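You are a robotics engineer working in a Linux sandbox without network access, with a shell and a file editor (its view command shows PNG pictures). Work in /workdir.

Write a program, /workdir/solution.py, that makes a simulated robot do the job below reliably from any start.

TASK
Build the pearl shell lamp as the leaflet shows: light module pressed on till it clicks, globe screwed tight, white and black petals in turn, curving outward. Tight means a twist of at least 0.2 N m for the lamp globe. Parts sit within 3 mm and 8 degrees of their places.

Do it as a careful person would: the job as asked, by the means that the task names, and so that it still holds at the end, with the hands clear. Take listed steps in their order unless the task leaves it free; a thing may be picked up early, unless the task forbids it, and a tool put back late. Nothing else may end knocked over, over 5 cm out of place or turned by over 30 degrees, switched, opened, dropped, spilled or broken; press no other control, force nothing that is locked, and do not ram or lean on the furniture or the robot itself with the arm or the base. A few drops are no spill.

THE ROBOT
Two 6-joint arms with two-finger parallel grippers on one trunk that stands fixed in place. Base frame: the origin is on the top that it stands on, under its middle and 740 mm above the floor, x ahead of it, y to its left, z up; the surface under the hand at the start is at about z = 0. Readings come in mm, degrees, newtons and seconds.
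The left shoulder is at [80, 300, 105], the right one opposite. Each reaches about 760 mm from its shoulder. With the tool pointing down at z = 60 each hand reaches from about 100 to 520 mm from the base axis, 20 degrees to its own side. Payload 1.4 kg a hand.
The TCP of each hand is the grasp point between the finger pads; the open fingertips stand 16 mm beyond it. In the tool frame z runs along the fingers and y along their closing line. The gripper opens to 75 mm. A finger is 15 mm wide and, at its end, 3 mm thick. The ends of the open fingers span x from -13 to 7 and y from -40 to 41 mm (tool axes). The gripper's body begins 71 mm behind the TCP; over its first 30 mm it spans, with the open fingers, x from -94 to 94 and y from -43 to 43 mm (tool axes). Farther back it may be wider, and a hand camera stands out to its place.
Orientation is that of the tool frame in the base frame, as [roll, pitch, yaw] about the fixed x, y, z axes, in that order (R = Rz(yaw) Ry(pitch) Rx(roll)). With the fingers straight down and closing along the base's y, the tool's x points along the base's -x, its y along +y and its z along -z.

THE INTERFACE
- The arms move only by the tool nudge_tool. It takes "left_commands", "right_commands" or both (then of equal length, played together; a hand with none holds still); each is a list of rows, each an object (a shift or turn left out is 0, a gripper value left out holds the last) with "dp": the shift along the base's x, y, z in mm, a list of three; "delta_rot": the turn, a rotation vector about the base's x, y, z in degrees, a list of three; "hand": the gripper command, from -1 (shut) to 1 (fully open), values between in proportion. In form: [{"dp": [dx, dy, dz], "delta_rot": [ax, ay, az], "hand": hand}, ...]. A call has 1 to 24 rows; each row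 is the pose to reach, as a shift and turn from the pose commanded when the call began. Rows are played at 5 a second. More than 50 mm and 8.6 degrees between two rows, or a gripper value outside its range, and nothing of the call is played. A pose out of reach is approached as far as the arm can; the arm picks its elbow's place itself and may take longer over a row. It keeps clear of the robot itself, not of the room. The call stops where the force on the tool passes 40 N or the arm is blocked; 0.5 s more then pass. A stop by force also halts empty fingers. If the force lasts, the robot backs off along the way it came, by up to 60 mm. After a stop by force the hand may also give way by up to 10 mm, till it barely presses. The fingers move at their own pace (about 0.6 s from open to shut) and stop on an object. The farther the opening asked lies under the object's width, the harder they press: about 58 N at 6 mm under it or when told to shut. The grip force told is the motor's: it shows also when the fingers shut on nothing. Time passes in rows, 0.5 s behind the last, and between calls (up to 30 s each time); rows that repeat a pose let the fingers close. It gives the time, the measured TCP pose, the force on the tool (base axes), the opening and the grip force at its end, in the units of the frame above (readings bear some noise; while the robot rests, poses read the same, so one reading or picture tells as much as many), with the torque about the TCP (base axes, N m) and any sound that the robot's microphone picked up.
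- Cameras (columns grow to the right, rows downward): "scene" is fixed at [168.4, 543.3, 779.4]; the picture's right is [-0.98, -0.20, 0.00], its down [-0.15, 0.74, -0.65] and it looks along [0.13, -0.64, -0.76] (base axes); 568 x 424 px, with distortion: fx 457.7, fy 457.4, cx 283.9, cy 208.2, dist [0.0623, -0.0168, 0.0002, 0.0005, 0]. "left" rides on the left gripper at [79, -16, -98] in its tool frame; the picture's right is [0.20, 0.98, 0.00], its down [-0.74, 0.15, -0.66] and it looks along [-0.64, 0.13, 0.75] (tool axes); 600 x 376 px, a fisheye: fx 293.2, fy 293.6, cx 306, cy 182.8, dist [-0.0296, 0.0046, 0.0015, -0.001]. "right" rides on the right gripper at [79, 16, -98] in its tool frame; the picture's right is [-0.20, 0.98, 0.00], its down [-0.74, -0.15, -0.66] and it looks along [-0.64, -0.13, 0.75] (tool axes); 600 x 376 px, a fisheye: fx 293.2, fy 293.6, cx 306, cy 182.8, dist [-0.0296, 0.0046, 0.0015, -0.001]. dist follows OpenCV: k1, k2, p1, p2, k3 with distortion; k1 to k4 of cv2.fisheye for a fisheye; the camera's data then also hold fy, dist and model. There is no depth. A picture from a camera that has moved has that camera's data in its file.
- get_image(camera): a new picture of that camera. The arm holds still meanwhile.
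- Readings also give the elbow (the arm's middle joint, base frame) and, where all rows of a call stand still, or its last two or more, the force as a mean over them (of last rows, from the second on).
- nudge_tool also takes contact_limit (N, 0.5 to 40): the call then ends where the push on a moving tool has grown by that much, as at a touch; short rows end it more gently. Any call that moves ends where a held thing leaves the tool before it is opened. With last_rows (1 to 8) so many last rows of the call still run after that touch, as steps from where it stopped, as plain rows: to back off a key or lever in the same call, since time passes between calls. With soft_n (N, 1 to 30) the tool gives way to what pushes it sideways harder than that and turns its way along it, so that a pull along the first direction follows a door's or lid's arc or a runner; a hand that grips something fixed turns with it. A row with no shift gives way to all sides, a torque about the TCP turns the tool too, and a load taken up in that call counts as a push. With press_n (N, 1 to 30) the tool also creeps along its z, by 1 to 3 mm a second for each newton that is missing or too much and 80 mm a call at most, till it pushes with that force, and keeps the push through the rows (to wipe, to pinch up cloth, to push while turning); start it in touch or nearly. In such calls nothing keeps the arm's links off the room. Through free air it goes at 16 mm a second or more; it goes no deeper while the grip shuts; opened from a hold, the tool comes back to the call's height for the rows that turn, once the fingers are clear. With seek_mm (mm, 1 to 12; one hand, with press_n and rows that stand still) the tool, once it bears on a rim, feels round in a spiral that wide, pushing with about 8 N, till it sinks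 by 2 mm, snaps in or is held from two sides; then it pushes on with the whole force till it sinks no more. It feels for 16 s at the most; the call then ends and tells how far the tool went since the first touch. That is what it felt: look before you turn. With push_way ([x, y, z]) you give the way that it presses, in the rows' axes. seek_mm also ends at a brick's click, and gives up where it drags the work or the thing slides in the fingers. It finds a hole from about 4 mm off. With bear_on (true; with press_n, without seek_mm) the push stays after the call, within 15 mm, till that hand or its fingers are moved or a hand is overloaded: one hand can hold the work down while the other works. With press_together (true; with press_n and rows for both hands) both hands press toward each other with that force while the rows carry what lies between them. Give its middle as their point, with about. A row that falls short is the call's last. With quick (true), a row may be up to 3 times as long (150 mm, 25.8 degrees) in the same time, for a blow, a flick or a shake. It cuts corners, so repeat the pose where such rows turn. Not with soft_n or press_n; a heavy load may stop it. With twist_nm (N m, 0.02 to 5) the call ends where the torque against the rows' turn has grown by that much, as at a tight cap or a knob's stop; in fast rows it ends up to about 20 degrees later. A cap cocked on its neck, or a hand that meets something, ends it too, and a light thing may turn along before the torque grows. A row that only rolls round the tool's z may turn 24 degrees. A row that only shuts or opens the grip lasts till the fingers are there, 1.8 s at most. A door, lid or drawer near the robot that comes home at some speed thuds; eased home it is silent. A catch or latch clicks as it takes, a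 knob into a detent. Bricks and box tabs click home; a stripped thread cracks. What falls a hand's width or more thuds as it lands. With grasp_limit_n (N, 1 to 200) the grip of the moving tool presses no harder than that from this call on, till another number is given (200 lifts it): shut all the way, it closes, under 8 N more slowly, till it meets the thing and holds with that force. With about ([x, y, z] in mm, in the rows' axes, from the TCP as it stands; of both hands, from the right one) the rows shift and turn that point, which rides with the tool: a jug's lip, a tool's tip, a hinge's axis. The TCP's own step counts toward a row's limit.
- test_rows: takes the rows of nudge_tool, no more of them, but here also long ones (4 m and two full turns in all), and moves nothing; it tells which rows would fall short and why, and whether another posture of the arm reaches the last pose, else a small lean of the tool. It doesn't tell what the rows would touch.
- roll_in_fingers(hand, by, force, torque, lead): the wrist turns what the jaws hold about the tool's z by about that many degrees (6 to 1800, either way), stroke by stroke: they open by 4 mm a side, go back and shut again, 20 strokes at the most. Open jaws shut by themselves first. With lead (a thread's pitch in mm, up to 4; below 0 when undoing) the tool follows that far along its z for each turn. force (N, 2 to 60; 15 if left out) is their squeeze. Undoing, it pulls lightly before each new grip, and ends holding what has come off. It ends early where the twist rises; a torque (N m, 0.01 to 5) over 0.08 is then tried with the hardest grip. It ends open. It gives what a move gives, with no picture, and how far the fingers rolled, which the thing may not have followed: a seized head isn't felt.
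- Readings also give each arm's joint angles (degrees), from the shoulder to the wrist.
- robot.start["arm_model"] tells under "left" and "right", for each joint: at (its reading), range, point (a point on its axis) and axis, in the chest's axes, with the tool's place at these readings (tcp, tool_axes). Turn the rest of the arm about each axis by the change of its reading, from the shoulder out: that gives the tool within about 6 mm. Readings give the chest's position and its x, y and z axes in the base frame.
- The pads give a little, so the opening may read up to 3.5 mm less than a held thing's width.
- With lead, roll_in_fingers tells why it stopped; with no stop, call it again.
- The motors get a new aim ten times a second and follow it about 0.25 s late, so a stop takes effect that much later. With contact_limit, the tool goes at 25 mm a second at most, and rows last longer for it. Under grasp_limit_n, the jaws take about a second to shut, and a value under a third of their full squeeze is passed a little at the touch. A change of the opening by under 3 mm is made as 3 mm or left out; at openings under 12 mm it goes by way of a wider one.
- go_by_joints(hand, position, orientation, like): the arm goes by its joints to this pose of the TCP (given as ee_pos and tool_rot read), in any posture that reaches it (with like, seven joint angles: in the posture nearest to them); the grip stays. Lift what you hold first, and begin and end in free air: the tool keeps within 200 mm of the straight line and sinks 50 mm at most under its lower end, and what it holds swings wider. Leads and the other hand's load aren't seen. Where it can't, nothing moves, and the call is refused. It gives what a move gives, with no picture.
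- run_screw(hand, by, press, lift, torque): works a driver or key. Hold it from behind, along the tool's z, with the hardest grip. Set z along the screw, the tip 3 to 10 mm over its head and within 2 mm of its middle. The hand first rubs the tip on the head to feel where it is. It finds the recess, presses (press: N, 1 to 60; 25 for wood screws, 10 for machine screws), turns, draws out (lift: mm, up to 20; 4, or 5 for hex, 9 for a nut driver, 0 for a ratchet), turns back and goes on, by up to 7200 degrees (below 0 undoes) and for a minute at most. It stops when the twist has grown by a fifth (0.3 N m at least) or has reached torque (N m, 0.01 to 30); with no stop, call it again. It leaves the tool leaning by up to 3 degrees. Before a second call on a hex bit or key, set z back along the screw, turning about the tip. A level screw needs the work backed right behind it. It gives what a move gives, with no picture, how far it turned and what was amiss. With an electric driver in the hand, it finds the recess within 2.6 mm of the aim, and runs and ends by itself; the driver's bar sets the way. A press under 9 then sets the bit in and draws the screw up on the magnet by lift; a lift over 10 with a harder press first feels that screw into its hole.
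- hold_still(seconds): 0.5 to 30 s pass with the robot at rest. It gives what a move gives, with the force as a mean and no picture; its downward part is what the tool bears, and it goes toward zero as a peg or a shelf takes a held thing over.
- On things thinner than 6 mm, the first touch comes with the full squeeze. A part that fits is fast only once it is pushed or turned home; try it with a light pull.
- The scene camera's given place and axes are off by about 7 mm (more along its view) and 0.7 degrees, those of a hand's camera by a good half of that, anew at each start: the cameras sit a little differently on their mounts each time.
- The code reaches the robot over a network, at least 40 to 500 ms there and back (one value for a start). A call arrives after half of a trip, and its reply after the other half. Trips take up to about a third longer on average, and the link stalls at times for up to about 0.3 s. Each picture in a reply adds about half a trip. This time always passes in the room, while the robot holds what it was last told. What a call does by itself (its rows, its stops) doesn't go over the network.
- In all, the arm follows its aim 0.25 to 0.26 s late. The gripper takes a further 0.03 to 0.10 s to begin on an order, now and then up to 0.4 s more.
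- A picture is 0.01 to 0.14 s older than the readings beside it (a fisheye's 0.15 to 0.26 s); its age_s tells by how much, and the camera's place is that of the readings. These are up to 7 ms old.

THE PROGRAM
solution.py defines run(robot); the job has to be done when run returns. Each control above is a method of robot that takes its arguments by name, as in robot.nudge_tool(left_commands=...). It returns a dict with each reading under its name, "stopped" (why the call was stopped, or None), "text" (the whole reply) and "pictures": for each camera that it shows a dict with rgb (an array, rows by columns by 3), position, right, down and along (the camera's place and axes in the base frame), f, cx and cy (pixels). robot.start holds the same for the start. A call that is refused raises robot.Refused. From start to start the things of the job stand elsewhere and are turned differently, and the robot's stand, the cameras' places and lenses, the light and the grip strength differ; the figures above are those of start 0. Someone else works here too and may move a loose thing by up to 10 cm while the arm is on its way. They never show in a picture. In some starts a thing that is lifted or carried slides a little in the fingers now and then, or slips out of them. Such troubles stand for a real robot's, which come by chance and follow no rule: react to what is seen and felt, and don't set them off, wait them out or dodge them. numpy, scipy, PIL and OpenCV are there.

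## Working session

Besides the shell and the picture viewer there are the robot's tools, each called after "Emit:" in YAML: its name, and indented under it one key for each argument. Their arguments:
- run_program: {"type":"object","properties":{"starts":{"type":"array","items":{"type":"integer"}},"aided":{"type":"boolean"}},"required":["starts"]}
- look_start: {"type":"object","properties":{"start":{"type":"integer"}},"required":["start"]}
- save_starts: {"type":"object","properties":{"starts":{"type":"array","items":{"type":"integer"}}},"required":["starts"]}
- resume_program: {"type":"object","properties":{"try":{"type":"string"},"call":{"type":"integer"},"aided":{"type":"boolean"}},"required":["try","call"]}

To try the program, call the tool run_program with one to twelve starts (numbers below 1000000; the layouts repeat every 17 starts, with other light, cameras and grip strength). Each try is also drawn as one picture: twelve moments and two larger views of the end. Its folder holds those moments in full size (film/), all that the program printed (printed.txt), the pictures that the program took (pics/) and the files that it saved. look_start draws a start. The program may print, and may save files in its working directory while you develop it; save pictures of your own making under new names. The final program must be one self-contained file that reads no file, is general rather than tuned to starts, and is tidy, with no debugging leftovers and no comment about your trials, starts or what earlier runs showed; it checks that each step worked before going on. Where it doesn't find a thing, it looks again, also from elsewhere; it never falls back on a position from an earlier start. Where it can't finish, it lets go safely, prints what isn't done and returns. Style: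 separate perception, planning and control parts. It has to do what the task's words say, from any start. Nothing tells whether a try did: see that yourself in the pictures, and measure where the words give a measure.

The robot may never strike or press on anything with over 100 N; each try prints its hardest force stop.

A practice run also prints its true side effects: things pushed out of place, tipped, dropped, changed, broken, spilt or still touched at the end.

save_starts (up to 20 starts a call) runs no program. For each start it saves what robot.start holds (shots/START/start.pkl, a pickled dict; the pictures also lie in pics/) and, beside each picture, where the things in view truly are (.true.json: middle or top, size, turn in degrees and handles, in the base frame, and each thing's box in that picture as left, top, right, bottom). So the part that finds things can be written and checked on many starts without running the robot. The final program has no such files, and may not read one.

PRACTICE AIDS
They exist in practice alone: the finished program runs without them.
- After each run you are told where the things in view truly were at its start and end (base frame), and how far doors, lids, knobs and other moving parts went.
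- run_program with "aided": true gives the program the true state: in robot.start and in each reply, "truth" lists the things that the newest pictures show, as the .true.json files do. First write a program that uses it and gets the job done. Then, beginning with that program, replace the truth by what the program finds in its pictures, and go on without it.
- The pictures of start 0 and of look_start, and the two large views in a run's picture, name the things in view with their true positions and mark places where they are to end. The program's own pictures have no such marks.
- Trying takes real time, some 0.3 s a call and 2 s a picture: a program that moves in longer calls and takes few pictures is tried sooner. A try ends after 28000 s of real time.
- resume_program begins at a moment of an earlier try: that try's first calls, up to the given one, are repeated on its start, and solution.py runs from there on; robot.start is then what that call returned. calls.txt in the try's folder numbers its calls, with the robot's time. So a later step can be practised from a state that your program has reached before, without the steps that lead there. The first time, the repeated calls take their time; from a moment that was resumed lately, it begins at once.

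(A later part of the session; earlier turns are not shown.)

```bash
        self.joints = inverse_kinematics(self.arm.sign, read_pose(reply, self.side))
        self.gap = reply[self.side + "_finger_gap"]
        self.twist = reply[self.side + "_moment"][2]

    @property
    def tool(self):
        return self.arm.tool(self.joints)

    def poses(self, joints):
        return link_poses(self.arm.sign, joints)[-1]

    def play(self, rows, **options):
        """Runs through rows of joint angles, with more rows between those that lie far apart."""
        if not np.isfinite(rows).all():
            raise Trouble(f"the {self.side} arm is too short for a move")
        filled = []
        for start, end in zip([self.aim, *rows], rows):
            poses = self.poses(np.linspace(start, end, 9))
            steps = difference(poses[1:], poses[:-1])
            count = 8 * max(norm(steps[:, :3], axis=1).max() / ROW_SHIFT, norm(steps[:, 3:], axis=1).max() / ROW_TURN)
            filled += list(np.linspace(start, end, int(count) + 2)[1:])
        for chunk in np.array_split(np.array(filled), -(-len(filled) // ROWS_PER_CALL)):
            commands = [{"dp": step[:3].tolist(), "delta_rot": step[3:].tolist(), "hand": 2 * self.opening / OPEN - 1}
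                        for step in difference(self.poses(chunk), self.poses(self.aim))]
            reply = self.robot.nudge_tool(**{self.side + "_commands": commands}, **options)
            self.read(reply)
            self.heard.append(str(reply.get("heard")))
            if reply["stopped"] or "out of reach" in reply["text"]:
                self.aim = self.joints
                raise Trouble(f"the {self.side} arm stopped: {reply['stopped'] or 'out of reach'}")
            self.aim = chunk[-1]

    def deflection(self, joints, point, force):
        """How far the joints have to be aimed beyond their places to push on a point of the tool with a force."""
        tools = self.arm.tool(joints + np.r_[np.zeros((1, 6)), 0.01 * np.eye(6)])
        points = apply(tools, [apply(inv(tools[0]), point)])[:, 0]
        return np.degrees((points[1:] - points[0]) / 1000 / np.radians(0.01) @ force / STIFFNESS)

    def glide(self, tool, pace=15.0, hold=2, shake=0.3, push=None, least=1):
        """Goes straight to a tool pose, shaking a little; push is a point and the force to put on it there."""
        goal = self.arm.joints_for(tool)
        if not joint_margin(goal) > -1:
            raise Trouble(f"the {self.side} arm can't reach its goal")
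        start, end = self.poses([self.aim, goal + self.bias + (self.deflection(goal, *push) if push else 0)])
        step = difference(end, start)
        count = max(int(max(norm(step[:3]) / pace, norm(step[3:]) / min(pace, 6))) + 1, least)
        index = np.arange(1, count + hold + 1)[:, None]
        rows = inverse_kinematics(self.arm.sign, stepped(start, np.minimum(index / count, 1) * step))
        fade = np.clip((count + hold - 1 - index) / max(hold - 3, 1), 0, 1)
        self.play(rows + shake * SHAKE * fade * (-1) ** index)

    def steady(self, tool):
        """Comes to rest in free air near a pose, and learns how far the arm sags there."""
        self.glide(tool, hold=9, shake=0.7)
        self.bias = self.aim - self.joints

    def settle(self, tool):
        """Comes to rest in free air at a pose."""
        for _ in range(3):
            self.steady(tool)
            if norm(difference(tool, self.tool) * [1, 1, 1, 2, 2, 1]) < 1.3:
                break

    def open(self, gap):
        self.opening = float(min(gap, OPEN))
        self.play([self.aim] * 3)

    def shut(self, force):
        """Shuts the fingers and waits till they rest."""
        self.opening = 0.0
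        for rows in (5, 2, 2, 2):
            before = self.gap
            self.play([self.aim] * rows, grasp_limit_n=force)
            if abs(self.gap - before) < 0.3:
                break

    def picture(self):
        return View(self.arm, self.robot.get_image(camera=self.side)["pictures"][self.side], self.gap)

    def look(self):
        view = self.picture()
        view.mask_fingers()
        view.even_light()
        return view


@dataclass
class Entry:
    """How a part finds its seat: it leans, lands short of the mouth on its lowest edge, and is dragged in along x."""

    lean: np.ndarray
    landing: np.ndarray
    drag: np.ndarray
    depth: float

    def pose(self, mouth, place, share=1.0):
        return mouth @ shift(*place) @ screw(np.r_[0, 0, 0, share * self.lean])


def insert(hand, load, mouth, entry):
    """Sets a held part into its seat; mouth is its pose as it begins to enter. Tells how deep it went."""
    grasp = inv(load.pose)

    def place():
        return (inv(mouth) @ hand.tool @ load.pose)[:3, 3]

    def go(goal, force, share=1.0, **options):
        pose = entry.pose(mouth, goal, share)
        hand.glide(pose @ grasp, push=(pose[:3, 3], mouth[:3, :3] @ force), **options)

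    hand.settle(entry.pose(mouth, entry.landing + 7 * UP) @ grasp)
    go(entry.landing - 2 * UP, np.zeros(3), pace=2, hold=1, shake=0)
    landed, way, pull = place(), np.sign(entry.drag[0]), 0.0
    for step in range(10):
        before = place()
        if before[2] < min(landed[2] - 2.5, -3):
            break
        go(np.r_[before[:2] + entry.drag * [step > 0, 1], min(before[2] - 1.5, -2)],
           np.array([way * pull, entry.drag[1], -1.5]), least=2, hold=4)
        if way * (place() - landed)[0] > 10:
            pull = -1.0
        elif way * (place() - before)[0] < 1:
            pull = min(pull + 1.2, 6)
    inside = place() * [1, 1, 0]
    go(inside - 7 * UP, -UP, 0, least=8)
    for depth in np.linspace(7, entry.depth, int(entry.depth / 9) + 1)[1:]:
        if place()[2] < -2:
            go(inside - depth * UP, -UP, 0, least=6)
    return -place()[2]


def press(hand, tool):
    """Presses down with the fingertips, harder and harder, till something clicks."""
    tip = apply(tool, -FINGERTIP[:3, 3])
    hand.settle(shift(z=6) @ tool)
    hand.glide(tool, pace=2, shake=0)
    for force in range(8, 50, 5):
        hand.glide(shift(z=-0.4 * force) @ tool, shake=0, push=(tip, -force * UP), least=3)
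        if "snap" in hand.heard[-1]:
            break
    hand.glide(shift(z=10) @ tool, pace=8, shake=0)
    return any("snap" in sound for sound in hand.heard)


def turn_stroke(hand, stroke, force):
    """Grips at the first of these tool poses, turns through them, lets go and comes back. Gives the twist felt."""
    rows = hand.arm.joints_for(shift(z=np.linspace(0, -3, len(stroke))) @ stroke) + hand.bias
    hand.glide(stroke[0])
    hand.shut(force)
    hand.play(rows)
    twist, gap = -hand.twist, hand.gap
    hand.open(OPEN)
    hand.play(rows[::-1])
    return twist, gap
E
cat > src/50_job.py <<'E'


# ======================================================================================
# THE JOB
# ======================================================================================

SURVEY = np.array([  # joint angles from which a hand's camera sees its half of the table
    [-50, -13, 102, 61, 87, 25], [-53, -25, 97, 78, 86, 23], [-45, -45, 116, 80, 82, 17], [0, -45, 116, 80, 82, 17],
    [0, -24, 96, 78, 90, 0], [0, -4, 93, 60, 90, 0], [33, -14, 84, 81, 84, 94], [29, -31, 111, 81, 85, 45],
    [45, -44, 115, 79, 90, 0], [50, -38, 102, 73, 72, 71]], float)
GRIPS = {"battery": 25, "module": 25, "globe": 20, "white petal": 20, "black petal": 20}  # in N
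TRIES = 30  # steps that one stage may take


class Job:
    """Builds the lamp stage by stage; after each step it plans anew from what the hands hold and the cameras see."""

    def __init__(self, robot):
        self.world = World(robot.start)
        self.hands = {side: Hand(robot, arm) for side, arm in self.world.arms.items()}
        self.whites = None
        self.clicked = self.tight = False
        self.seats = []

    # ---- moving about ----

    def posture(self, side):
        hand, load = self.hands[side], self.world.loads[side]
        if load is None:
            return Posture(hand.joints, hand.opening)
        return Posture(hand.joints, load.width, placed(load.pose, part_balls(load.kind)))

    def room(self, side):
        return Room(self.world, side, self.world.things, self.posture(other_side(side)))

    def travel(self, side, joints):
        hand, posture = self.hands[side], self.posture(side)
        if not joint_margin(joints) > 0:
            raise Trouble(f"the {side} arm can't reach its goal")
        way = self.room(side).path(hand.joints, joints, posture.gap, posture.load)
        if way is None:
            raise Trouble(f"no free way for the {side} arm")
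        for corner in way:
            hand.play([corner + hand.bias])

    def park(self, side):
        if abs(self.hands[side].joints - PARKED).max() > 4:
            self.travel(side, PARKED)

    def reach(self, side, tool, opening=None):
        """Brings a hand to rest at a pose, with its fingers so far open if they are empty."""
        hand = self.hands[side]
        if opening is not None:
            hand.opening = float(opening)
        self.travel(side, hand.arm.joints_for(tool))
        hand.steady(tool)
        return hand

    def look_from(self, side, joints):
        hand = self.hands[side]
        self.park(other_side(side))
        self.travel(side, joints)
        hand.play([hand.aim] * 2)
        return hand.look()

    # ---- finding things ----

    def survey(self):
        world, views = self.world, []
        for side, hand in self.hands.items():
            own = []
            for joints in SURVEY:
                hand.play([joints] * 3)
                own.append(hand.picture())
            hand.play([PARKED])
            learn_table_colour(own)
            world.find_mount(own[::3])
            views += own
        for view in views:
            view.mask_fingers()
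            view.even_light()
        world.find_base(views)
        if not world.all("base"):
            raise Trouble("the lamp's base is nowhere to be seen")
        world.calibrate()
        world.locate(world.base, views, 5)
        world.calibrate()
        world.find(world.missing(), views, (1.5, 0.5))
        for slack in (5, 3):
            for thing in world.things:
                world.locate(thing, views, slack)
            world.calibrate()
        world.find(world.missing(), views)

    def search(self, kind, near=None):
        """Looks for a missing thing around a place, and then all over the table."""
        stations = []
        if near is not None:
            for side in sorted(SIDES, key=lambda side: -SIDES[side] * near[1]):
                stations += [(side, q) for q in viewpoints(self.room(side), near * [1, 1, 0], self.posture(side), 3)]
        views = []
        for side, joints in stations + [(side, q) for side in SIDES for q in SURVEY]:
            posture = self.posture(side)
            if Room(self.world, side, self.world.things).clearance(joints[None], posture.gap, posture.load) > 15:
                views.append(self.look_from(side, joints))
                if len(views) > 1:
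                    self.world.find([kind], views[-3:])
                if kind not in self.world.missing():
                    return
        raise Trouble(f"the {kind} is nowhere to be seen")

    def sight_lamp(self, view):
        """Corrects the lamp's pose by a picture; tells how far that moved it."""
        base = self.world.base
        before = base.pose
        for slack in (3, 8):
            sighting = self.world.sight(view, base, base.doubt(slack, slack / 2, 1.5, 0.7))
            if sighting.slots >= 2 or sighting.good:
                self.world.move_lamp(view.pose @ sighting.pose)
                return norm(difference(base.pose, before))
        raise Trouble("the lamp is not where it was")

    def check_load(self, side, view=None):
        """Makes sure that a hand still holds its part, and how."""
        hand, load = self.hands[side], self.world.loads[side]
        if hand.gap < load.width - 3 or hand.gap > load.width + 5:
            raise Trouble(f"the {side} hand has lost the {load.kind}")
        return load.refine(view or hand.look(), hand.arm.mount)

    # ---- the steps ----

    def take(self, hand, kind, grasp, pose):
        """Closes a hand on a part that lies at this pose, from where the hand waits before it."""
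        tool = pose @ grasp.tool
        hand.settle(tool @ shift(z=-22))
        low = apply(tool, hand_balls(hand.side, round(grasp.opening))[:, :3])[:, 2].min() < 4.5
        hand.glide(shift(z=-1.5 * low) @ tool, pace=5, hold=4)
        slip = unscrew(inv(hand.tool) @ tool) * [1, 0, 1, 0, 1, 0]
        hand.shut(HARDEST_GRIP if grasp.width < 10 else GRIPS[kind])
        if not grasp.width - 3 < hand.gap < grasp.width + 5:
            hand.open(grasp.opening)
            hand.glide(tool @ shift(z=-APPROACH))
            raise Trouble(f"the {hand.side} hand has missed the {kind}")
        load = Load(kind, hand.gap, screw(slip) @ inv(grasp.tool if grasp.squared is None else grasp.squared))
        load.doubt = load.slack(2)
        return load

    def pick(self, thing, step):
        world = self.world
        self.park(other_side(step.side))
        hand = self.reach(step.side, step.tool @ shift(z=-APPROACH), step.grasp.opening)
        view, before = hand.look(), thing.pose
        sighting = world.sight(view, thing, thing.doubt(4, 5, 1.0, 2.0 if is_petal(thing.kind) else 0.5))
        if not sighting.good:
            world.things.remove(thing)
            return self.search(thing.kind, thing.middle)
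        thing.pose = view.pose @ sighting.pose
        tool = thing.pose @ inv(before) @ step.tool
        if norm(difference(tool, step.tool)) > 6:
            return None
        world.things.remove(thing)
        self.lost_at = thing.middle
        world.loads[hand.side] = self.take(hand, thing.kind, step.grasp, tool @ inv(step.grasp.tool))
        self.rested = thing.pose
        hand.glide(shift(z=45) @ tool, pace=10, hold=3)
        return self.check_load(hand.side)

    def hand_over(self, side, step):
        world, load = self.world, self.world.loads[side]
        self.park(step.side)
        giver = self.reach(side, step.pose @ inv(load.pose))
        self.check_load(side)
        pose = giver.tool @ load.pose
        taker = self.reach(step.side, pose @ step.grasp.tool @ shift(z=-APPROACH), step.grasp.opening)
        taken = self.take(taker, load.kind, step.grasp, pose)
        world.loads = {side: None, step.side: taken}
        giver.open(load.width + 16)
        giver.glide(giver.tool @ shift(z=-APPROACH), hold=3)
        taker.play([taker.aim])
        view = giver.look()
        fingers = [(finger, inv(view.pose) @ taker.tool) for finger in finger_shapes(taker.gap)]
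        taken.refine(view, inv(taker.tool) @ view.pose, fingers, (2.0, 0.7))
        self.check_load(step.side)
        self.park(side)

    def lay(self, step):
        load = self.world.loads[step.side]
        self.park(other_side(step.side))
        hand = self.reach(step.side, shift(z=45) @ step.tool)
        self.check_load(step.side)
        tool = step.pose @ inv(load.pose)
        hand.glide(shift(z=12) @ tool)
        hand.glide(tool, pace=4)
        self.let_go(hand, Thing(load.kind, step.pose), tool)

    def let_go(self, hand, thing, tool):
        hand.open(self.world.loads[hand.side].width + 20)
        self.world.loads[hand.side] = None
        self.world.things.append(thing)
        hand.glide(tool @ shift(z=-50), pace=10, hold=3, shake=0)

    def fit(self, step):
        world, load = self.world, self.world.loads[step.side]
        entry, seat = entry_for(load.kind, step.grasp), inv(world.base.pose) @ step.pose
        self.park(other_side(step.side))
        hover = entry.pose(step.pose, entry.landing + (entry.depth + HOVER) * UP)
        hand = self.reach(step.side, hover @ inv(load.pose))
        view = hand.look()
        self.check_load(step.side, view)
        if self.sight_lamp(view) > 8:
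            return
        mouth = world.base.pose @ seat @ shift(z=entry.depth)
        if insert(hand, load, mouth, entry) < entry.depth - 4:
            hand.glide(shift(z=entry.depth + HOVER) @ hand.tool, pace=5)
            raise Trouble(f"the {load.kind} has not gone in")
        tool = hand.tool
        hand.glide(tool, shake=0)
        self.let_go(hand, Thing(load.kind, world.base.pose @ seat, seat=seat), tool)

    def press_module(self):
        side, tool = press_step(self.world, self.world.things)
        on_lamp = inv(self.world.base.pose) @ tool
        self.park(other_side(side))
        hand = self.reach(side, tool @ shift(z=-40), 0)
        hand.shut(HARDEST_GRIP)
        if self.sight_lamp(hand.look()) < 8:
            self.clicked = press(hand, self.world.base.pose @ on_lamp)
            hand.glide(tool @ shift(z=-40))

    def screw_globe(self):
        side, stroke = screw_stroke(self.world)
        on_lamp = inv(self.world.base.pose) @ stroke
        self.park(other_side(side))
        hand = self.reach(side, stroke[0] @ shift(z=-APPROACH), OPEN)
        if self.sight_lamp(hand.look()) > 8:
            return
        stroke = self.world.base.pose @ on_lamp
        hand.settle(stroke[0] @ shift(z=-10))
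        twists = []
        for count in range(int(1700 / STROKE_STEP / (len(stroke) - 1)) + 1):
            twist, gap = turn_stroke(hand, stroke, GRIPS["globe"])
            twists.append(twist)
            print("stroke", len(stroke), twist, gap)
            if len(twists) > 3 and min(twists[-2:]) > np.median(twists[:3]) + 0.22:
                break
        self.tight = True
        hand.glide(stroke[0] @ shift(z=-APPROACH))

    # ---- choosing the next step ----

    def free_seats(self, kind):
        """The seats that are left for a kind of part, by their slots."""
        base = self.world.base.pose
        if not is_petal(kind):
            seats = {0: base @ shift(z=SEATS[kind][1])}
        else:
            self.whites = self.whites or white_slots(self.world)
            seats = {slot: slot_pose(base, slot) for slot in range(6) if (slot in self.whites) == (kind == "white petal")}
        taken = [thing.pose[:3, 3] for thing in self.world.all(kind) if thing.seat is not None]
        return {slot: seat for slot, seat in seats.items() if all(norm(seat[:3, 3] - place) > 20 for place in taken)}

    def install(self, kind):
        """Takes one step toward fitting the parts of this kind."""
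        world = self.world
        for side, load in world.loads.items():
            if load is not None:
                return self.carry_on(side, load, kind)
        if kind in world.missing():
            return self.search(kind, self.lost_at)
        seats = self.free_seats(kind)
        pairs = petal_matches(world, kind, list(seats), world.things)[1] if is_petal(kind) else [(world.loose(kind)[0], 0)]
        for thing, self.slot in pairs:
            step = Planner(world, kind, [(seats[self.slot], 0)]).from_table(thing.pose)
            if step is not None:
                return self.pick(thing, step)
        raise Trouble(f"no way to take the {kind}")

    def carry_on(self, side, load, kind):
        seats = [(seat, LAY_COST / 2 * (slot != self.slot)) for slot, seat in self.free_seats(load.kind).items()]
        grasp = Grasp(inv(load.pose), min(load.width + 16, OPEN), load.width)
        step = Planner(self.world, load.kind, seats).from_hand(side, grasp, self.rested)
        if step is None:
            raise Trouble(f"no way on for the {load.kind}")
        if step.action == "pass":
            self.hand_over(side, step)
        elif step.action == "lay":
            self.lay(step)
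        else:
            self.fit(step)

    def recover(self):
        for side, hand in self.hands.items():
            load = self.world.loads[side]
            hand.play([hand.aim])
            if load is not None and not load.width - 3 < hand.gap < load.width + 5:
                self.lost_at = hand.tool[:3, 3]
                self.world.loads[side] = None
                hand.open(load.width + 20)

    def stages(self):
        """The leaflet's steps in order: their names, whether they are done, and what takes them a step further."""
        def fitting(kind):
            fitted = sum(thing.seat is not None for thing in self.world.all(kind))
            return f"fitting the {kind}", fitted == WANTED[kind], lambda: self.install(kind)

        yield "finding the base", bool(self.world.all("base")), self.survey
        yield fitting("battery")
        yield fitting("module")
        yield "pressing the module on", self.clicked, self.press_module
        yield fitting("globe")
        yield "screwing the globe tight", self.tight, self.screw_globe
        yield fitting("white petal")
        yield fitting("black petal")

    def advance(self, action):
        try:
            action()
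        except Trouble as trouble:
            print(f"Trying again: {trouble}.")
            self.recover()

    def run(self):
        tries = Counter()
        while True:
            left = [(name, action) for name, done, action in self.stages() if not done]
            if not left or tries[left[0][0]] == TRIES:
                break
            tries[left[0][0]] += 1
            self.advance(left[0][1])
        for side in SIDES:
            self.park(side)
        print("Not done: " + ", ".join(name for name, _ in left) if left else "The lamp is built.")


def entry_for(kind, grasp):
    if is_petal(kind):
        way = drag_way(grasp.tool)
        return Entry(np.array([LEAN_IN, LEAN_ALONG * way, 0]), np.array([-3 * way, 2.5, 0]), np.array([1.5 * way, -1.5]),
                     TAB_DEPTH)
    way = drag_way(grasp.tool)
    return Entry(np.zeros(3), np.zeros(3), np.zeros(2), SEATS[kind][0] - SEATS[kind][1])


def run(robot):
    Job(robot).run()
E
sed -i 's/^import itertools$/import itertools\nfrom collections import Counter/' src/10_geometry.py
sed -i 's/^        self.seats = \[\]$/        self.slot = self.lost_at = self.rested = None/' src/50_job.py
cat > dev/wrap.py <<'E'
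"""dev harness: traces the job, stores checkpoints and views; solution.py = 'from wrap import *'"""
import sys,pickle,time,contextlib,traceback,os,re,glob,copy,json
sys.path.insert(0,'/workdir/dev')
import lamp
from lamp import *
NAME={'lamp base':'base','lamp battery':'battery','light module':'module','lamp globe':'globe','white shell petal':'white petal','black shell petal':'black petal'}
class Log:
    def __init__(s,robot,n=0): s.r=robot; s.start=robot.start; s.Refused=robot.Refused; s.n=n; s.log=[]; s.t=0; s.last=robot.start; s.pic=0; s.truth=robot.start.get('truth',[])
    def __getattr__(s,name):
        f=getattr(s.r,name)
        def g(**k):
            r=f(**k); s.n+=1; s.t=r.get('time_s',s.t); s.truth=r.get('truth') or s.truth
            lite={a:b for a,b in r.items() if a not in('pictures',)}
            if name=='get_image':
                s.pic+=1; p=r['pictures'][k['camera']]; lite['pic']={a:b for a,b in p.items() if a!='rgb'}; os.makedirs('v',exist_ok=True); cv2.imwrite(f'v/{s.n}.png',p['rgb'][...,::-1]); s.lastpic=s.n
            else: s.last=r
            if r.get('heard'): print(f'   [{s.n}] heard',r['heard'])
            s.log.append((s.n,name,k,lite)); return r
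        return g
R=None; EV=[]
def f1(x): return np.array2string(np.asarray(x,float),precision=1,suppress_small=True,max_line_width=200).replace('  ',' ').replace('  ',' ')
def near(kind,p):
    T=[t for t in R.truth if NAME.get(t['name'])==kind]
    if not T: return None
    t=min(T,key=lambda t:norm(np.array(t['centre'])-p)); return t
def cen(kind,pose): return apply(pose,[0,13.5,49] if is_petal(kind) else [0,0,{'base':31,'battery':20,'module':12,'globe':39}[kind]])
def tr(kind,pose):
    c=cen(kind,pose); t=near(kind,c)
    return '' if t is None else f"truth {t['centre']} tilt {t['tilt']} err {f1(c-t['centre'])} dtilt {angle_between(pose[:3,2],UP)-t['tilt']:.1f}"
def hook(owner,name,after=None,before=None):
    f=getattr(owner,name)
    def g(*a,**k):
        c=before(*a,**k) if before else None
        r=f(*a,**k)
        if after: after(r,c,*a,**k)
        return r
    setattr(owner,name,g)
def say(*a): print(f'[{R.n} {R.t:.0f}s]',*a,flush=True)
def strip(job):
    j=copy.copy(job); j.hands={h:copy.copy(x) for h,x in job.hands.items()}
    for x in j.hands.values(): x.robot=None
    return j
Camera.__getstate__=lambda s:{**s.__dict__,'grid':None}
def _set(s,d): s.__dict__.update(d); s.grid=s.rays(np.stack(np.meshgrid(np.arange(600),np.arange(376)),-1)).astype(np.float32)
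Camera.__setstate__=_set
LAST=[]
def install():
    def ck(job,action):
        os.makedirs('ck',exist_ok=True); pickle.dump(strip(job),open(f'ck/{R.n}.pkl','wb'))
        if R.n>LIMIT[0] or STOP[0](job): raise SystemExit
    hook(Job,'advance',before=ck)
    hook(Job,'survey',after=lambda r,c,j:say('survey: base',f1(j.world.base.pose[:2,3]),'missing',j.world.missing()))
    hook(Job,'search',before=lambda j,k,n=None:say('search',k,n is not None and f1(n)))
    hook(Job,'pick',before=lambda j,t,s:say('PICK',t.kind,s.side,f'cost {s.cost:.1f} w {s.grasp.width} open {s.grasp.opening} gc {s.grasp.cost:.1f} at',f1(t.middle),'down',f1(angle_between(s.tool[:3,2],-UP))))
    hook(Job,'hand_over',before=lambda j,h,s:say('PASS',f'cost {s.cost:.1f}',f1(s.pose[:3,3])))
    hook(Job,'lay',before=lambda j,s:say('LAY',s.side,f'cost {s.cost:.1f}',f1(s.pose[:3,3])))
    hook(Job,'fit',before=lambda j,s:say('FIT',s.side,f'cost {s.cost:.1f}',f1(s.pose[:3,3]),'down',f1(angle_between(s.tool[:3,2],-UP))))
    hook(Job,'press_module',before=lambda j:say('PRESS'),after=lambda r,c,j:say('  clicked',j.clicked))
    hook(Job,'screw_globe',before=lambda j:say('SCREW'),after=lambda r,c,j:say('  tight',j.tight))
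    hook(Job,'take',before=lambda j,h,k,g,p:say('  take',tr(k,p)),after=lambda r,c,j,h,k,g,p:say('  gap',h.gap,'slip',f1(unscrew(r.pose@g.tool))))
    hook(Job,'sight_lamp',after=lambda r,c,j,v:say('  lamp moved %.1f'%r,'slots',LAST[-1].slots,'m %.2f'%LAST[-1].match,tr('base',j.world.base.pose)))
    def sg(r,c,view,shape,expected,doubt,others=(),wobble=None):
        LAST.append(r); del LAST[:-9]
    hook(lamp,'sight',after=sg)
    def rf0(l,view,camera,*a): LAST.clear(); return copy.copy(l)
    def rf(r,c,l,view,camera,others=(),wobble=(.3,.1)):
        b=max(LAST,key=lambda f:f.match); EV.append(dict(k='load',n=R.lastpic,before=c,after=copy.copy(l),camera=camera,others=others,wobble=wobble,side=view.arm.side,gap=view.gap))
        say('  load','own' if not others else 'other',r,len(LAST),'seen %.2f m %.2f'%(b.seen,b.match),'step',f1(unscrew(inv(c.pose)@l.pose)),'sd',f1(np.sqrt(np.diag(l.doubt))),tr(l.kind,view.pose@inv(camera)@l.pose))
    hook(Load,'refine',after=rf,before=rf0)
    def ws(r,c,w,view,thing,doubt,**k):
        if R.n>45: EV.append(dict(k='thing',n=getattr(view,'n',0),kind=thing.kind,before=inv(view.pose)@thing.pose,after=r.pose,doubt=doubt,side=view.arm.side,gap=view.gap,seen=r.seen,match=r.match,slots=r.slots))
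    hook(World,'sight',after=ws)
    hook(Hand,'picture',after=lambda r,c,h:setattr(r,'n',R.n))
    def ins0(hand,load,mouth,entry,*a):
        P=[]; g=hand.glide
        def gl(*a,**k): g(*a,**k); P.append((inv(mouth)@hand.tool@load.pose)[:3,3])
        hand.glide=gl; return P
    def ins(r,P,hand,*a): del hand.glide; say('  insert',f1(r),' '.join(f1(p) for p in P),R.last[hand.side+'_ft_force'])
    hook(lamp,'insert',after=ins,before=ins0)
LIMIT=[10**9]; STOP=[lambda job:False]
def make(resume=None,limit=10**9,stop=None,prepare=None):
    LIMIT[0]=limit
    if stop: STOP[0]=stop
    def run(robot):
        global R
        R=Log(robot); install(); job=None; t0=time.process_time()
        with open('out.txt','w') as f, contextlib.redirect_stdout(f):
            try:
                if resume:
                    job=pickle.load(open(f'/workdir/runs/{resume[0]}/ck/{resume[1]}.pkl','rb')); R.n=resume[1]
                    for h in job.hands.values(): h.robot=R; h.__dict__.pop('glide',None)
                else: job=Job(R)
                if prepare: prepare(job)
                job.run()
            except SystemExit: say('stopped by harness')
            except BaseException: traceback.print_exc(file=f)
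            finally:
                say('END cpu %.0f'%(time.process_time()-t0)); pickle.dump(dict(log=R.log,ev=EV,arms=job.world.arms),open('log.pkl','wb'))
        L=open('out.txt').read().splitlines(); print(sum('Trying' in l for l in L),'troubles;',' | '.join(L[-2:])[-200:])
    return run
E
./build.sh; cat > solution.py <<'E'
import sys; sys.path.insert(0,'/workdir/dev')
import wrap
run=wrap.make(limit=260)
E
cd dev; export OMP_NUM_THREADS=1 OPENBLAS_NUM_THREADS=1; cat > plan3.py <<'E'
from plan1 import *
for L in map(int,sys.argv[1:]):
    W=world(L); W.things=[Thing(t.kind,t.pose) for t in W.things]; B=W.base.pose; t0=time.time()
    for k in ('battery','module'): W.things.remove(W.all(k)[0]); W.things.append(Thing(k,B@shift(z=SEATS[k][1])))
    p=press_step(W,W.things); k='globe'; W.things.remove(W.all(k)[0]); W.things.append(Thing(k,B@shift(z=SEATS[k][1]))); s=screw_stroke(W); t1=time.time()
    print(L,B[:2,3],'press',p and (p[0],angle_between(p[1][:3,2],-UP).round()),'screw',s and (s[0],len(s[1])*6-6,angle_between(s[1][0][:3,2],-UP).round()),'%.1fs'%(t1-t0),white_slots(W),'%.1fs'%(time.time()-t1),[len(viewpoints(Room(W,h,W.things),B[:3,3],Posture(PARKED),3)) for h in SIDES])
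E
python plan3.py 0 1 2 3 4 5 & python plan3.py 6 7 8 9 10 11; wait; python plan2.py 4 6 7 9 | cut -c1-200
```

```text
6 [419.   17.1] press ('left', np.float64(20.0)) screw ('left', 138, np.float64(30.0)) 0.4s [1, 3, 5] 8.3s [1, 2]
7 [163.1  23.2] press ('left', np.float64(0.0)) screw ('left', 150, np.float64(0.0)) 0.5s [0, 2, 4] 6.6s [0, 0]
8 [392.5 248. ] press ('left', np.float64(0.0)) screw ('left', 150, np.float64(15.0)) 0.3s [1, 3, 5] 6.0s [0, 3]
9 [381.9 135.7] press ('left', np.float64(10.0)) screw ('left', 150, np.float64(15.0)) 0.3s [0, 2, 4] 6.9s [0, 3]
10 [ 329.6 -204. ] press ('right', np.float64(0.0)) screw ('right', 150, np.float64(0.0)) 0.3s [1, 3, 5] 6.6s [3, 0]
11 [191.5 104.2] press ('left', np.float64(0.0)) screw ('left', 150, np.float64(0.0)) 0.4s [0, 2, 4] 9.2s [0, 1]
0 [ 367.5 -104.8] press ('right', np.float64(10.0)) screw ('right', 150, np.float64(15.0)) 0.4s [0, 2, 4] 7.3s [3, 0]
1 [391.6  35. ] press ('left', np.float64(20.0)) screw ('left', 138, np.float64(15.0)) 0.3s [1, 3, 5] 8.0s [1, 1]
2 [171.  -77.9] press ('right', np.float64(0.0)) screw ('right', 150, np.float64(0.0)) 0.4s [1, 3, 5] 6.4s [0, 0]
3 [377.5 -18.6] press ('right', np.float64(10.0)) screw ('right', 132, np.float64(15.0)) 0.3s [0, 2, 4] 9.6s [1, 1]
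4 [219.7  34.6] press ('left', np.float64(0.0)) screw ('left', 150, np.float64(0.0)) 0.5s [1, 3, 5] 7.5s [0, 0]
5 [395.3  27.4] press ('left', np.float64(20.0)) screw ('left', 120, np.float64(15.0)) 0.3s [1, 3, 5] 8.9s [1, 1]
4 base [219.7  34.6] racks [(array([360.7, 170.2]), 90), (array([ 361. , -371.1]), 90)] wall 534.5082935025675
   white tab [433.9 126.   10.3] z [ 29.  91. -30.] y 0.95 x -0.03 [(215, np.float64(1.9), 221), (39, np.float64(4.7), 55)]
   white tab [432.9  78.8  11.1] z [-54. -78. -32.] y 0.95 x 0.02 [(205, np.float64(2.0), 231), (70, np.float64(2.0), 77)]
   white tab [274.8 199.7  12.3] z [-65.  69. -32.] y 0.95 x -0.02 [(190, np.float64(1.3), 191), (89, np.float64(3.8), 121)]
   black tab [ 490.7 -369.    12.8] z [ 12. -93. -35.] y 0.93 x -0.06 [(0, 99, 0), (214, np.float64(2.4), 244)]
   black tab [ 127.  -306.8   12.6] z [ 93. -16. -34.] y 0.94 x 0.04 [(0, 99, 0), (2, np.float64(11.9), 2)]
   black tab [ 452.3 -324.2    2.8] z [-99.  14.   5.] y 1.0 x 0.07 [(0, 99, 0), (55, np.float64(6.0), 62)]
6 base [419.   17.1] racks [(array([361.7, 220.4]), 90), (array([ 363.4, -321.3]), 90)] wall 526.5755288312348
   white tab [249.4  15.4  11.9] z [ 53.  78. -33.] y 0.94 x -0.01 [(239, np.float64(1.4), 278), (156, np.float64(2.4), 174)]
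   white tab [153.9 -39.9  11.8] z [-82.  48. -32.] y 0.95 x -0.01 [(86, np.float64(1.3), 102), (190, np.float64(1.5), 324)]
   white tab [237.5 403.6  12.2] z [ 93. -19. -33.] y 0.94 x 0.05 [(268, np.float64(2.2), 270), (0, 99, 0)]
   black tab [ 304.2 -405.    11.9] z [ 22. -92. -33.] y 0.94 x -0.05 [(0, 99, 0), (277, np.float64(2.4), 290)]
   black tab [ 330.6 -249.9   11.2] z [-73. -61. -31.] y 0.95 x -0.05 [(0, 99, 0), (0, 99, 173)]
   black tab [ 399.9 -264.5   15.5] z [-98. -11.  17.] y -0.99 x 0.0 [(0, 99, 0), (95, np.float64(1.4), 304)]
7 base [163.1  23.2] racks [(array([363.2, 270.9]), 90), (array([ 365. , -270.3]), 90)] wall 585.2252809997511
   white tab [461.4 345.4  11.5] z [  7. -94. -32.] y 0.95 x 0.04 [(251, np.float64(1.8), 251), (0, 99, 0)]
   white tab [318.6  36.1  11.3] z [ 46. -83. -32.] y 0.95 x 0.06 [(149, np.float64(2.7), 154), (193, np.float64(1.7), 197)]
   white tab [426.2 152.2  11.1] z [ 92.  24. -32.] y 0.95 x -0.01 [(130, np.float64(2.5), 159), (6, np.float64(9.8), 35)]
   black tab [ 334.4 -169.3   11. ] z [-20.  93. -32.] y 0.94 x 0.06 [(10, np.float64(8.9), 51), (28, np.float64(7.5), 300)]
   black tab [ 474.3 -441.6   12.3] z [ 94.   2. -34.] y 0.94 x 0.02 [(0, 99, 0), (132, np.float64(2.4), 137)]
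   black tab [ 473.9 -207.6   10.3] z [-82.  48. -31.] y 0.95 x 0.01 [(2, np.float64(9.7), 12), (114, np.float64(1.6), 118)]
9 base [381.9 135.7] racks [(array([ 361.2, -121.2]), 89), (array([367.2, 420.8]), 89)] wall 507.722077999551
   white tab [123.5 107.9  12.1] z [ 93. -18. -32.] y 0.95 x 0.04 [(326, np.float64(2.0), 326), (254, np.float64(1.7), 254)]
   white tab [318.6 416.4  12. ] z [-38. -87. -32.] y 0.95 x 0.01 [(207, np.float64(1.8), 229), (0, 99, 0)]
   white tab [371.4 545.1  10.2] z [ 90.  32. -30.] y 0.95 x 0.07 [(0, 99, 120), (0, 99, 0)]
   black tab [476.8 -47.3  10.3] z [ -9. -94. -32.] y 0.95 x -0.03 [(35, np.float64(5.1), 57), (93, np.float64(2.3), 93)]
   black tab [ 406.4 -304.8   10.6] z [-95.   2. -31.] y 0.95 x 0.0 [(0, 99, 0), (134, np.float64(1.5), 134)]
   black tab [316.4 -16.    4. ] z [-38. -89.  27.] y -0.96 x 0.02 [(88, np.float64(5.6), 177), (81, np.float64(5.2), 135)]
```

Emit:
run_program:
  starts: [119,123,127,129]
  aided: true

```text
start 119: the program ran to its end; ended at 341 s after 211 calls; force stops 0; side effects: lamp battery is still touched; picture: runs/040_start119/film.png
truly, at the start (base frame, mm): lamp base middle [367.0, -104.0, 31.0], turned 72.0 degrees; lamp battery middle [443.0, 154.0, 20.0], turned 60.0 degrees; white shell petal middle [363.0, 251.0, 10.0], turned -106.0 degrees; white shell petal middle [109.0, -126.0, 10.0], turned -64.0 degrees; white shell petal middle [218.0, -172.0, 10.0], turned 132.0 degrees; black shell petal middle [319.0, -391.0, 10.0], turned -175.0 degrees; black shell petal middle [340.0, -273.0, 16.0], turned 16.0 degrees; black shell petal middle [311.0, -527.0, 2.0], turned -172.0 degrees; light module middle [174.0, -485.0, 12.0], turned 45.0 degrees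; lamp globe middle [180.0, -343.0, 29.0], turned 123.0 degrees; leaflet middle [657.0, -65.0, 133.0], turned -95.0 degrees; polished half shell middle [670.0, -550.0, 6.0], turned -90.0 degrees
truly, at the end (base frame, mm): lamp base middle [367.0, -104.0, 31.0], turned 72.0 degrees; lamp battery middle [214.0, 449.0, 262.0], turned 135.0 degrees; white shell petal middle [363.0, 251.0, 10.0], turned -106.0 degrees; white shell petal middle [109.0, -126.0, 10.0], turned -64.0 degrees; white shell petal middle [218.0, -172.0, 10.0], turned 132.0 degrees; black shell petal middle [319.0, -391.0, 10.0], turned -175.0 degrees; black shell petal middle [340.0, -273.0, 16.0], turned 16.0 degrees; black shell petal middle [311.0, -527.0, 2.0], turned -172.0 degrees; light module middle [174.0, -485.0, 12.0], turned 45.0 degrees; lamp globe middle [180.0, -343.0, 29.0], turned 123.0 degrees
27 troubles; Not done: fitting the battery, fitting the module, pressing the module on, fitting the globe, screwing the globe tight, fitting the white petal, fitting the black petal | [211 341s] END cpu 22

start 123: the program ran to its end; ended at 414 s after 262 calls; force stops 0; side effects: lamp globe is still touched; picture: runs/040_start123/film.png
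truly, at the start (base frame, mm): lamp base middle [219.0, 35.0, 31.0], turned -147.0 degrees; lamp battery middle [149.0, -132.0, 20.0], turned -44.0 degrees; white shell petal middle [410.0, 43.0, 10.0], turned -35.0 degrees; white shell petal middle [449.0, 167.0, 10.0], turned 162.0 degrees; white shell petal middle [246.0, 231.0, 10.0], turned -136.0 degrees; black shell petal middle [169.0, -312.0, 10.0], turned 80.0 degrees; black shell petal middle [501.0, -415.0, 10.0], turned 6.0 degrees; black shell petal middle [414.0, -318.0, 16.0], turned -97.0 degrees; light module middle [427.0, -249.0, 12.0], turned -85.0 degrees; lamp globe middle [416.0, -69.0, 29.0], turned 8.0 degrees; leaflet middle [616.0, -19.0, 133.0], turned -89.0 degrees; polished half shell middle [670.0, -500.0, 6.0], turned -90.0 degrees; polished half shell middle [610.0, -650.0, 6.0], turned -20.0 degrees
truly, at the end (base frame, mm): lamp base middle [219.0, 35.0, 31.0], turned -147.0 degrees; white shell petal middle [410.0, 43.0, 10.0], turned -35.0 degrees; white shell petal middle [449.0, 167.0, 10.0], turned 162.0 degrees; black shell petal middle [169.0, -312.0, 10.0], turned 80.0 degrees; black shell petal middle [501.0, -415.0, 10.0], turned 6.0 degrees; black shell petal middle [414.0, -318.0, 16.0], turned -97.0 degrees; light module middle [219.0, 35.0, 74.0], turned -41.0 degrees; lamp globe middle [220.0, 37.0, 137.0], turned -177.0 degrees; leaflet middle [616.0, -19.0, 133.0], turned -89.0 degrees
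22 troubles; [262 414s] stopped by harness | [262 414s] END cpu 29

start 127: the program ran to its end; ended at 207 s after 162 calls; force stops 0; side effects: none; picture: runs/040_start127/film.png
truly, at the start (base frame, mm): lamp base middle [390.0, 248.0, 31.0], turned 105.0 degrees; lamp battery middle [147.0, 341.0, 20.0], turned 97.0 degrees; white shell petal middle [182.0, 490.0, 10.0], turned -16.0 degrees; white shell petal middle [352.0, 467.0, 16.0], turned -73.0 degrees; white shell petal middle [326.0, 391.0, 10.0], turned -93.0 degrees; black shell petal middle [480.0, -91.0, 10.0], turned -46.0 degrees; black shell petal middle [453.0, 40.0, 10.0], turned 47.0 degrees; black shell petal middle [255.0, -27.0, 10.0], turned -33.0 degrees; light module middle [77.0, 84.0, 12.0], turned 75.0 degrees; lamp globe middle [191.0, 158.0, 29.0], turned -133.0 degrees; leaflet middle [616.0, 333.0, 133.0], turned -89.0 degrees; polished half shell middle [610.0, -300.0, 6.0], turned -20.0 degrees; polished half shell middle [670.0, -150.0, 6.0], turned -90.0 degrees
truly, at the end (base frame, mm): lamp base middle [390.0, 248.0, 31.0], turned 105.0 degrees; lamp battery middle [147.0, 341.0, 20.0], turned 97.0 degrees; white shell petal middle [182.0, 490.0, 10.0], turned -16.0 degrees; white shell petal middle [352.0, 467.0, 16.0], turned -73.0 degrees; white shell petal middle [326.0, 391.0, 10.0], turned -93.0 degrees; black shell petal middle [480.0, -91.0, 10.0], turned -46.0 degrees; black shell petal middle [453.0, 40.0, 10.0], turned 47.0 degrees; black shell petal middle [255.0, -27.0, 10.0], turned -33.0 degrees; light module middle [77.0, 84.0, 12.0], turned 75.0 degrees; lamp globe middle [191.0, 158.0, 29.0], turned -133.0 degrees
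30 troubles; Not done: fitting the battery, fitting the module, pressing the module on, fitting the globe, screwing the globe tight, fitting the white petal, fitting the black petal | [162 207s] END cpu 24

start 129: the program ran to its end; ended at 544 s after 263 calls; force stops 0; side effects: lamp globe is still touched; picture: runs/040_start129/film.png
truly, at the start (base frame, mm): lamp base middle [328.0, -203.0, 31.0], turned -44.0 degrees; lamp battery middle [257.0, 53.0, 20.0], turned -17.0 degrees; white shell petal middle [159.0, -10.0, 10.0], turned 96.0 degrees; white shell petal middle [466.0, 45.0, 10.0], turned -125.0 degrees; white shell petal middle [126.0, -189.0, 10.0], turned 172.0 degrees; black shell petal middle [247.0, -626.0, 10.0], turned -33.0 degrees; black shell petal middle [485.0, -548.0, 10.0], turned 172.0 degrees; black shell petal middle [285.0, -497.0, 10.0], turned 157.0 degrees; light module middle [425.0, -379.0, 12.0], turned -98.0 degrees; lamp globe middle [124.0, -497.0, 29.0], turned -174.0 degrees; leaflet middle [632.0, -185.0, 133.0], turned -90.0 degrees
truly, at the end (base frame, mm): lamp base middle [328.0, -204.0, 31.0], turned -44.0 degrees; lamp battery middle [329.0, -204.0, 60.0], turned -34.0 degrees; white shell petal middle [159.0, -10.0, 10.0], turned 96.0 degrees; white shell petal middle [466.0, 45.0, 10.0], turned -125.0 degrees; white shell petal middle [126.0, -189.0, 10.0], turned 172.0 degrees; black shell petal middle [247.0, -626.0, 10.0], turned -33.0 degrees; black shell petal middle [485.0, -548.0, 10.0], turned 172.0 degrees; black shell petal middle [285.0, -497.0, 10.0], turned 157.0 degrees; light module middle [329.0, -204.0, 74.0], turned 78.0 degrees; lamp globe middle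 [331.0, -202.0, 146.0], turned 144.0 degrees; leaflet middle [632.0, -185.0, 133.0], turned -90.0 degrees
11 troubles; [263 544s] stopped by harness | [263 544s] END cpu 21
```

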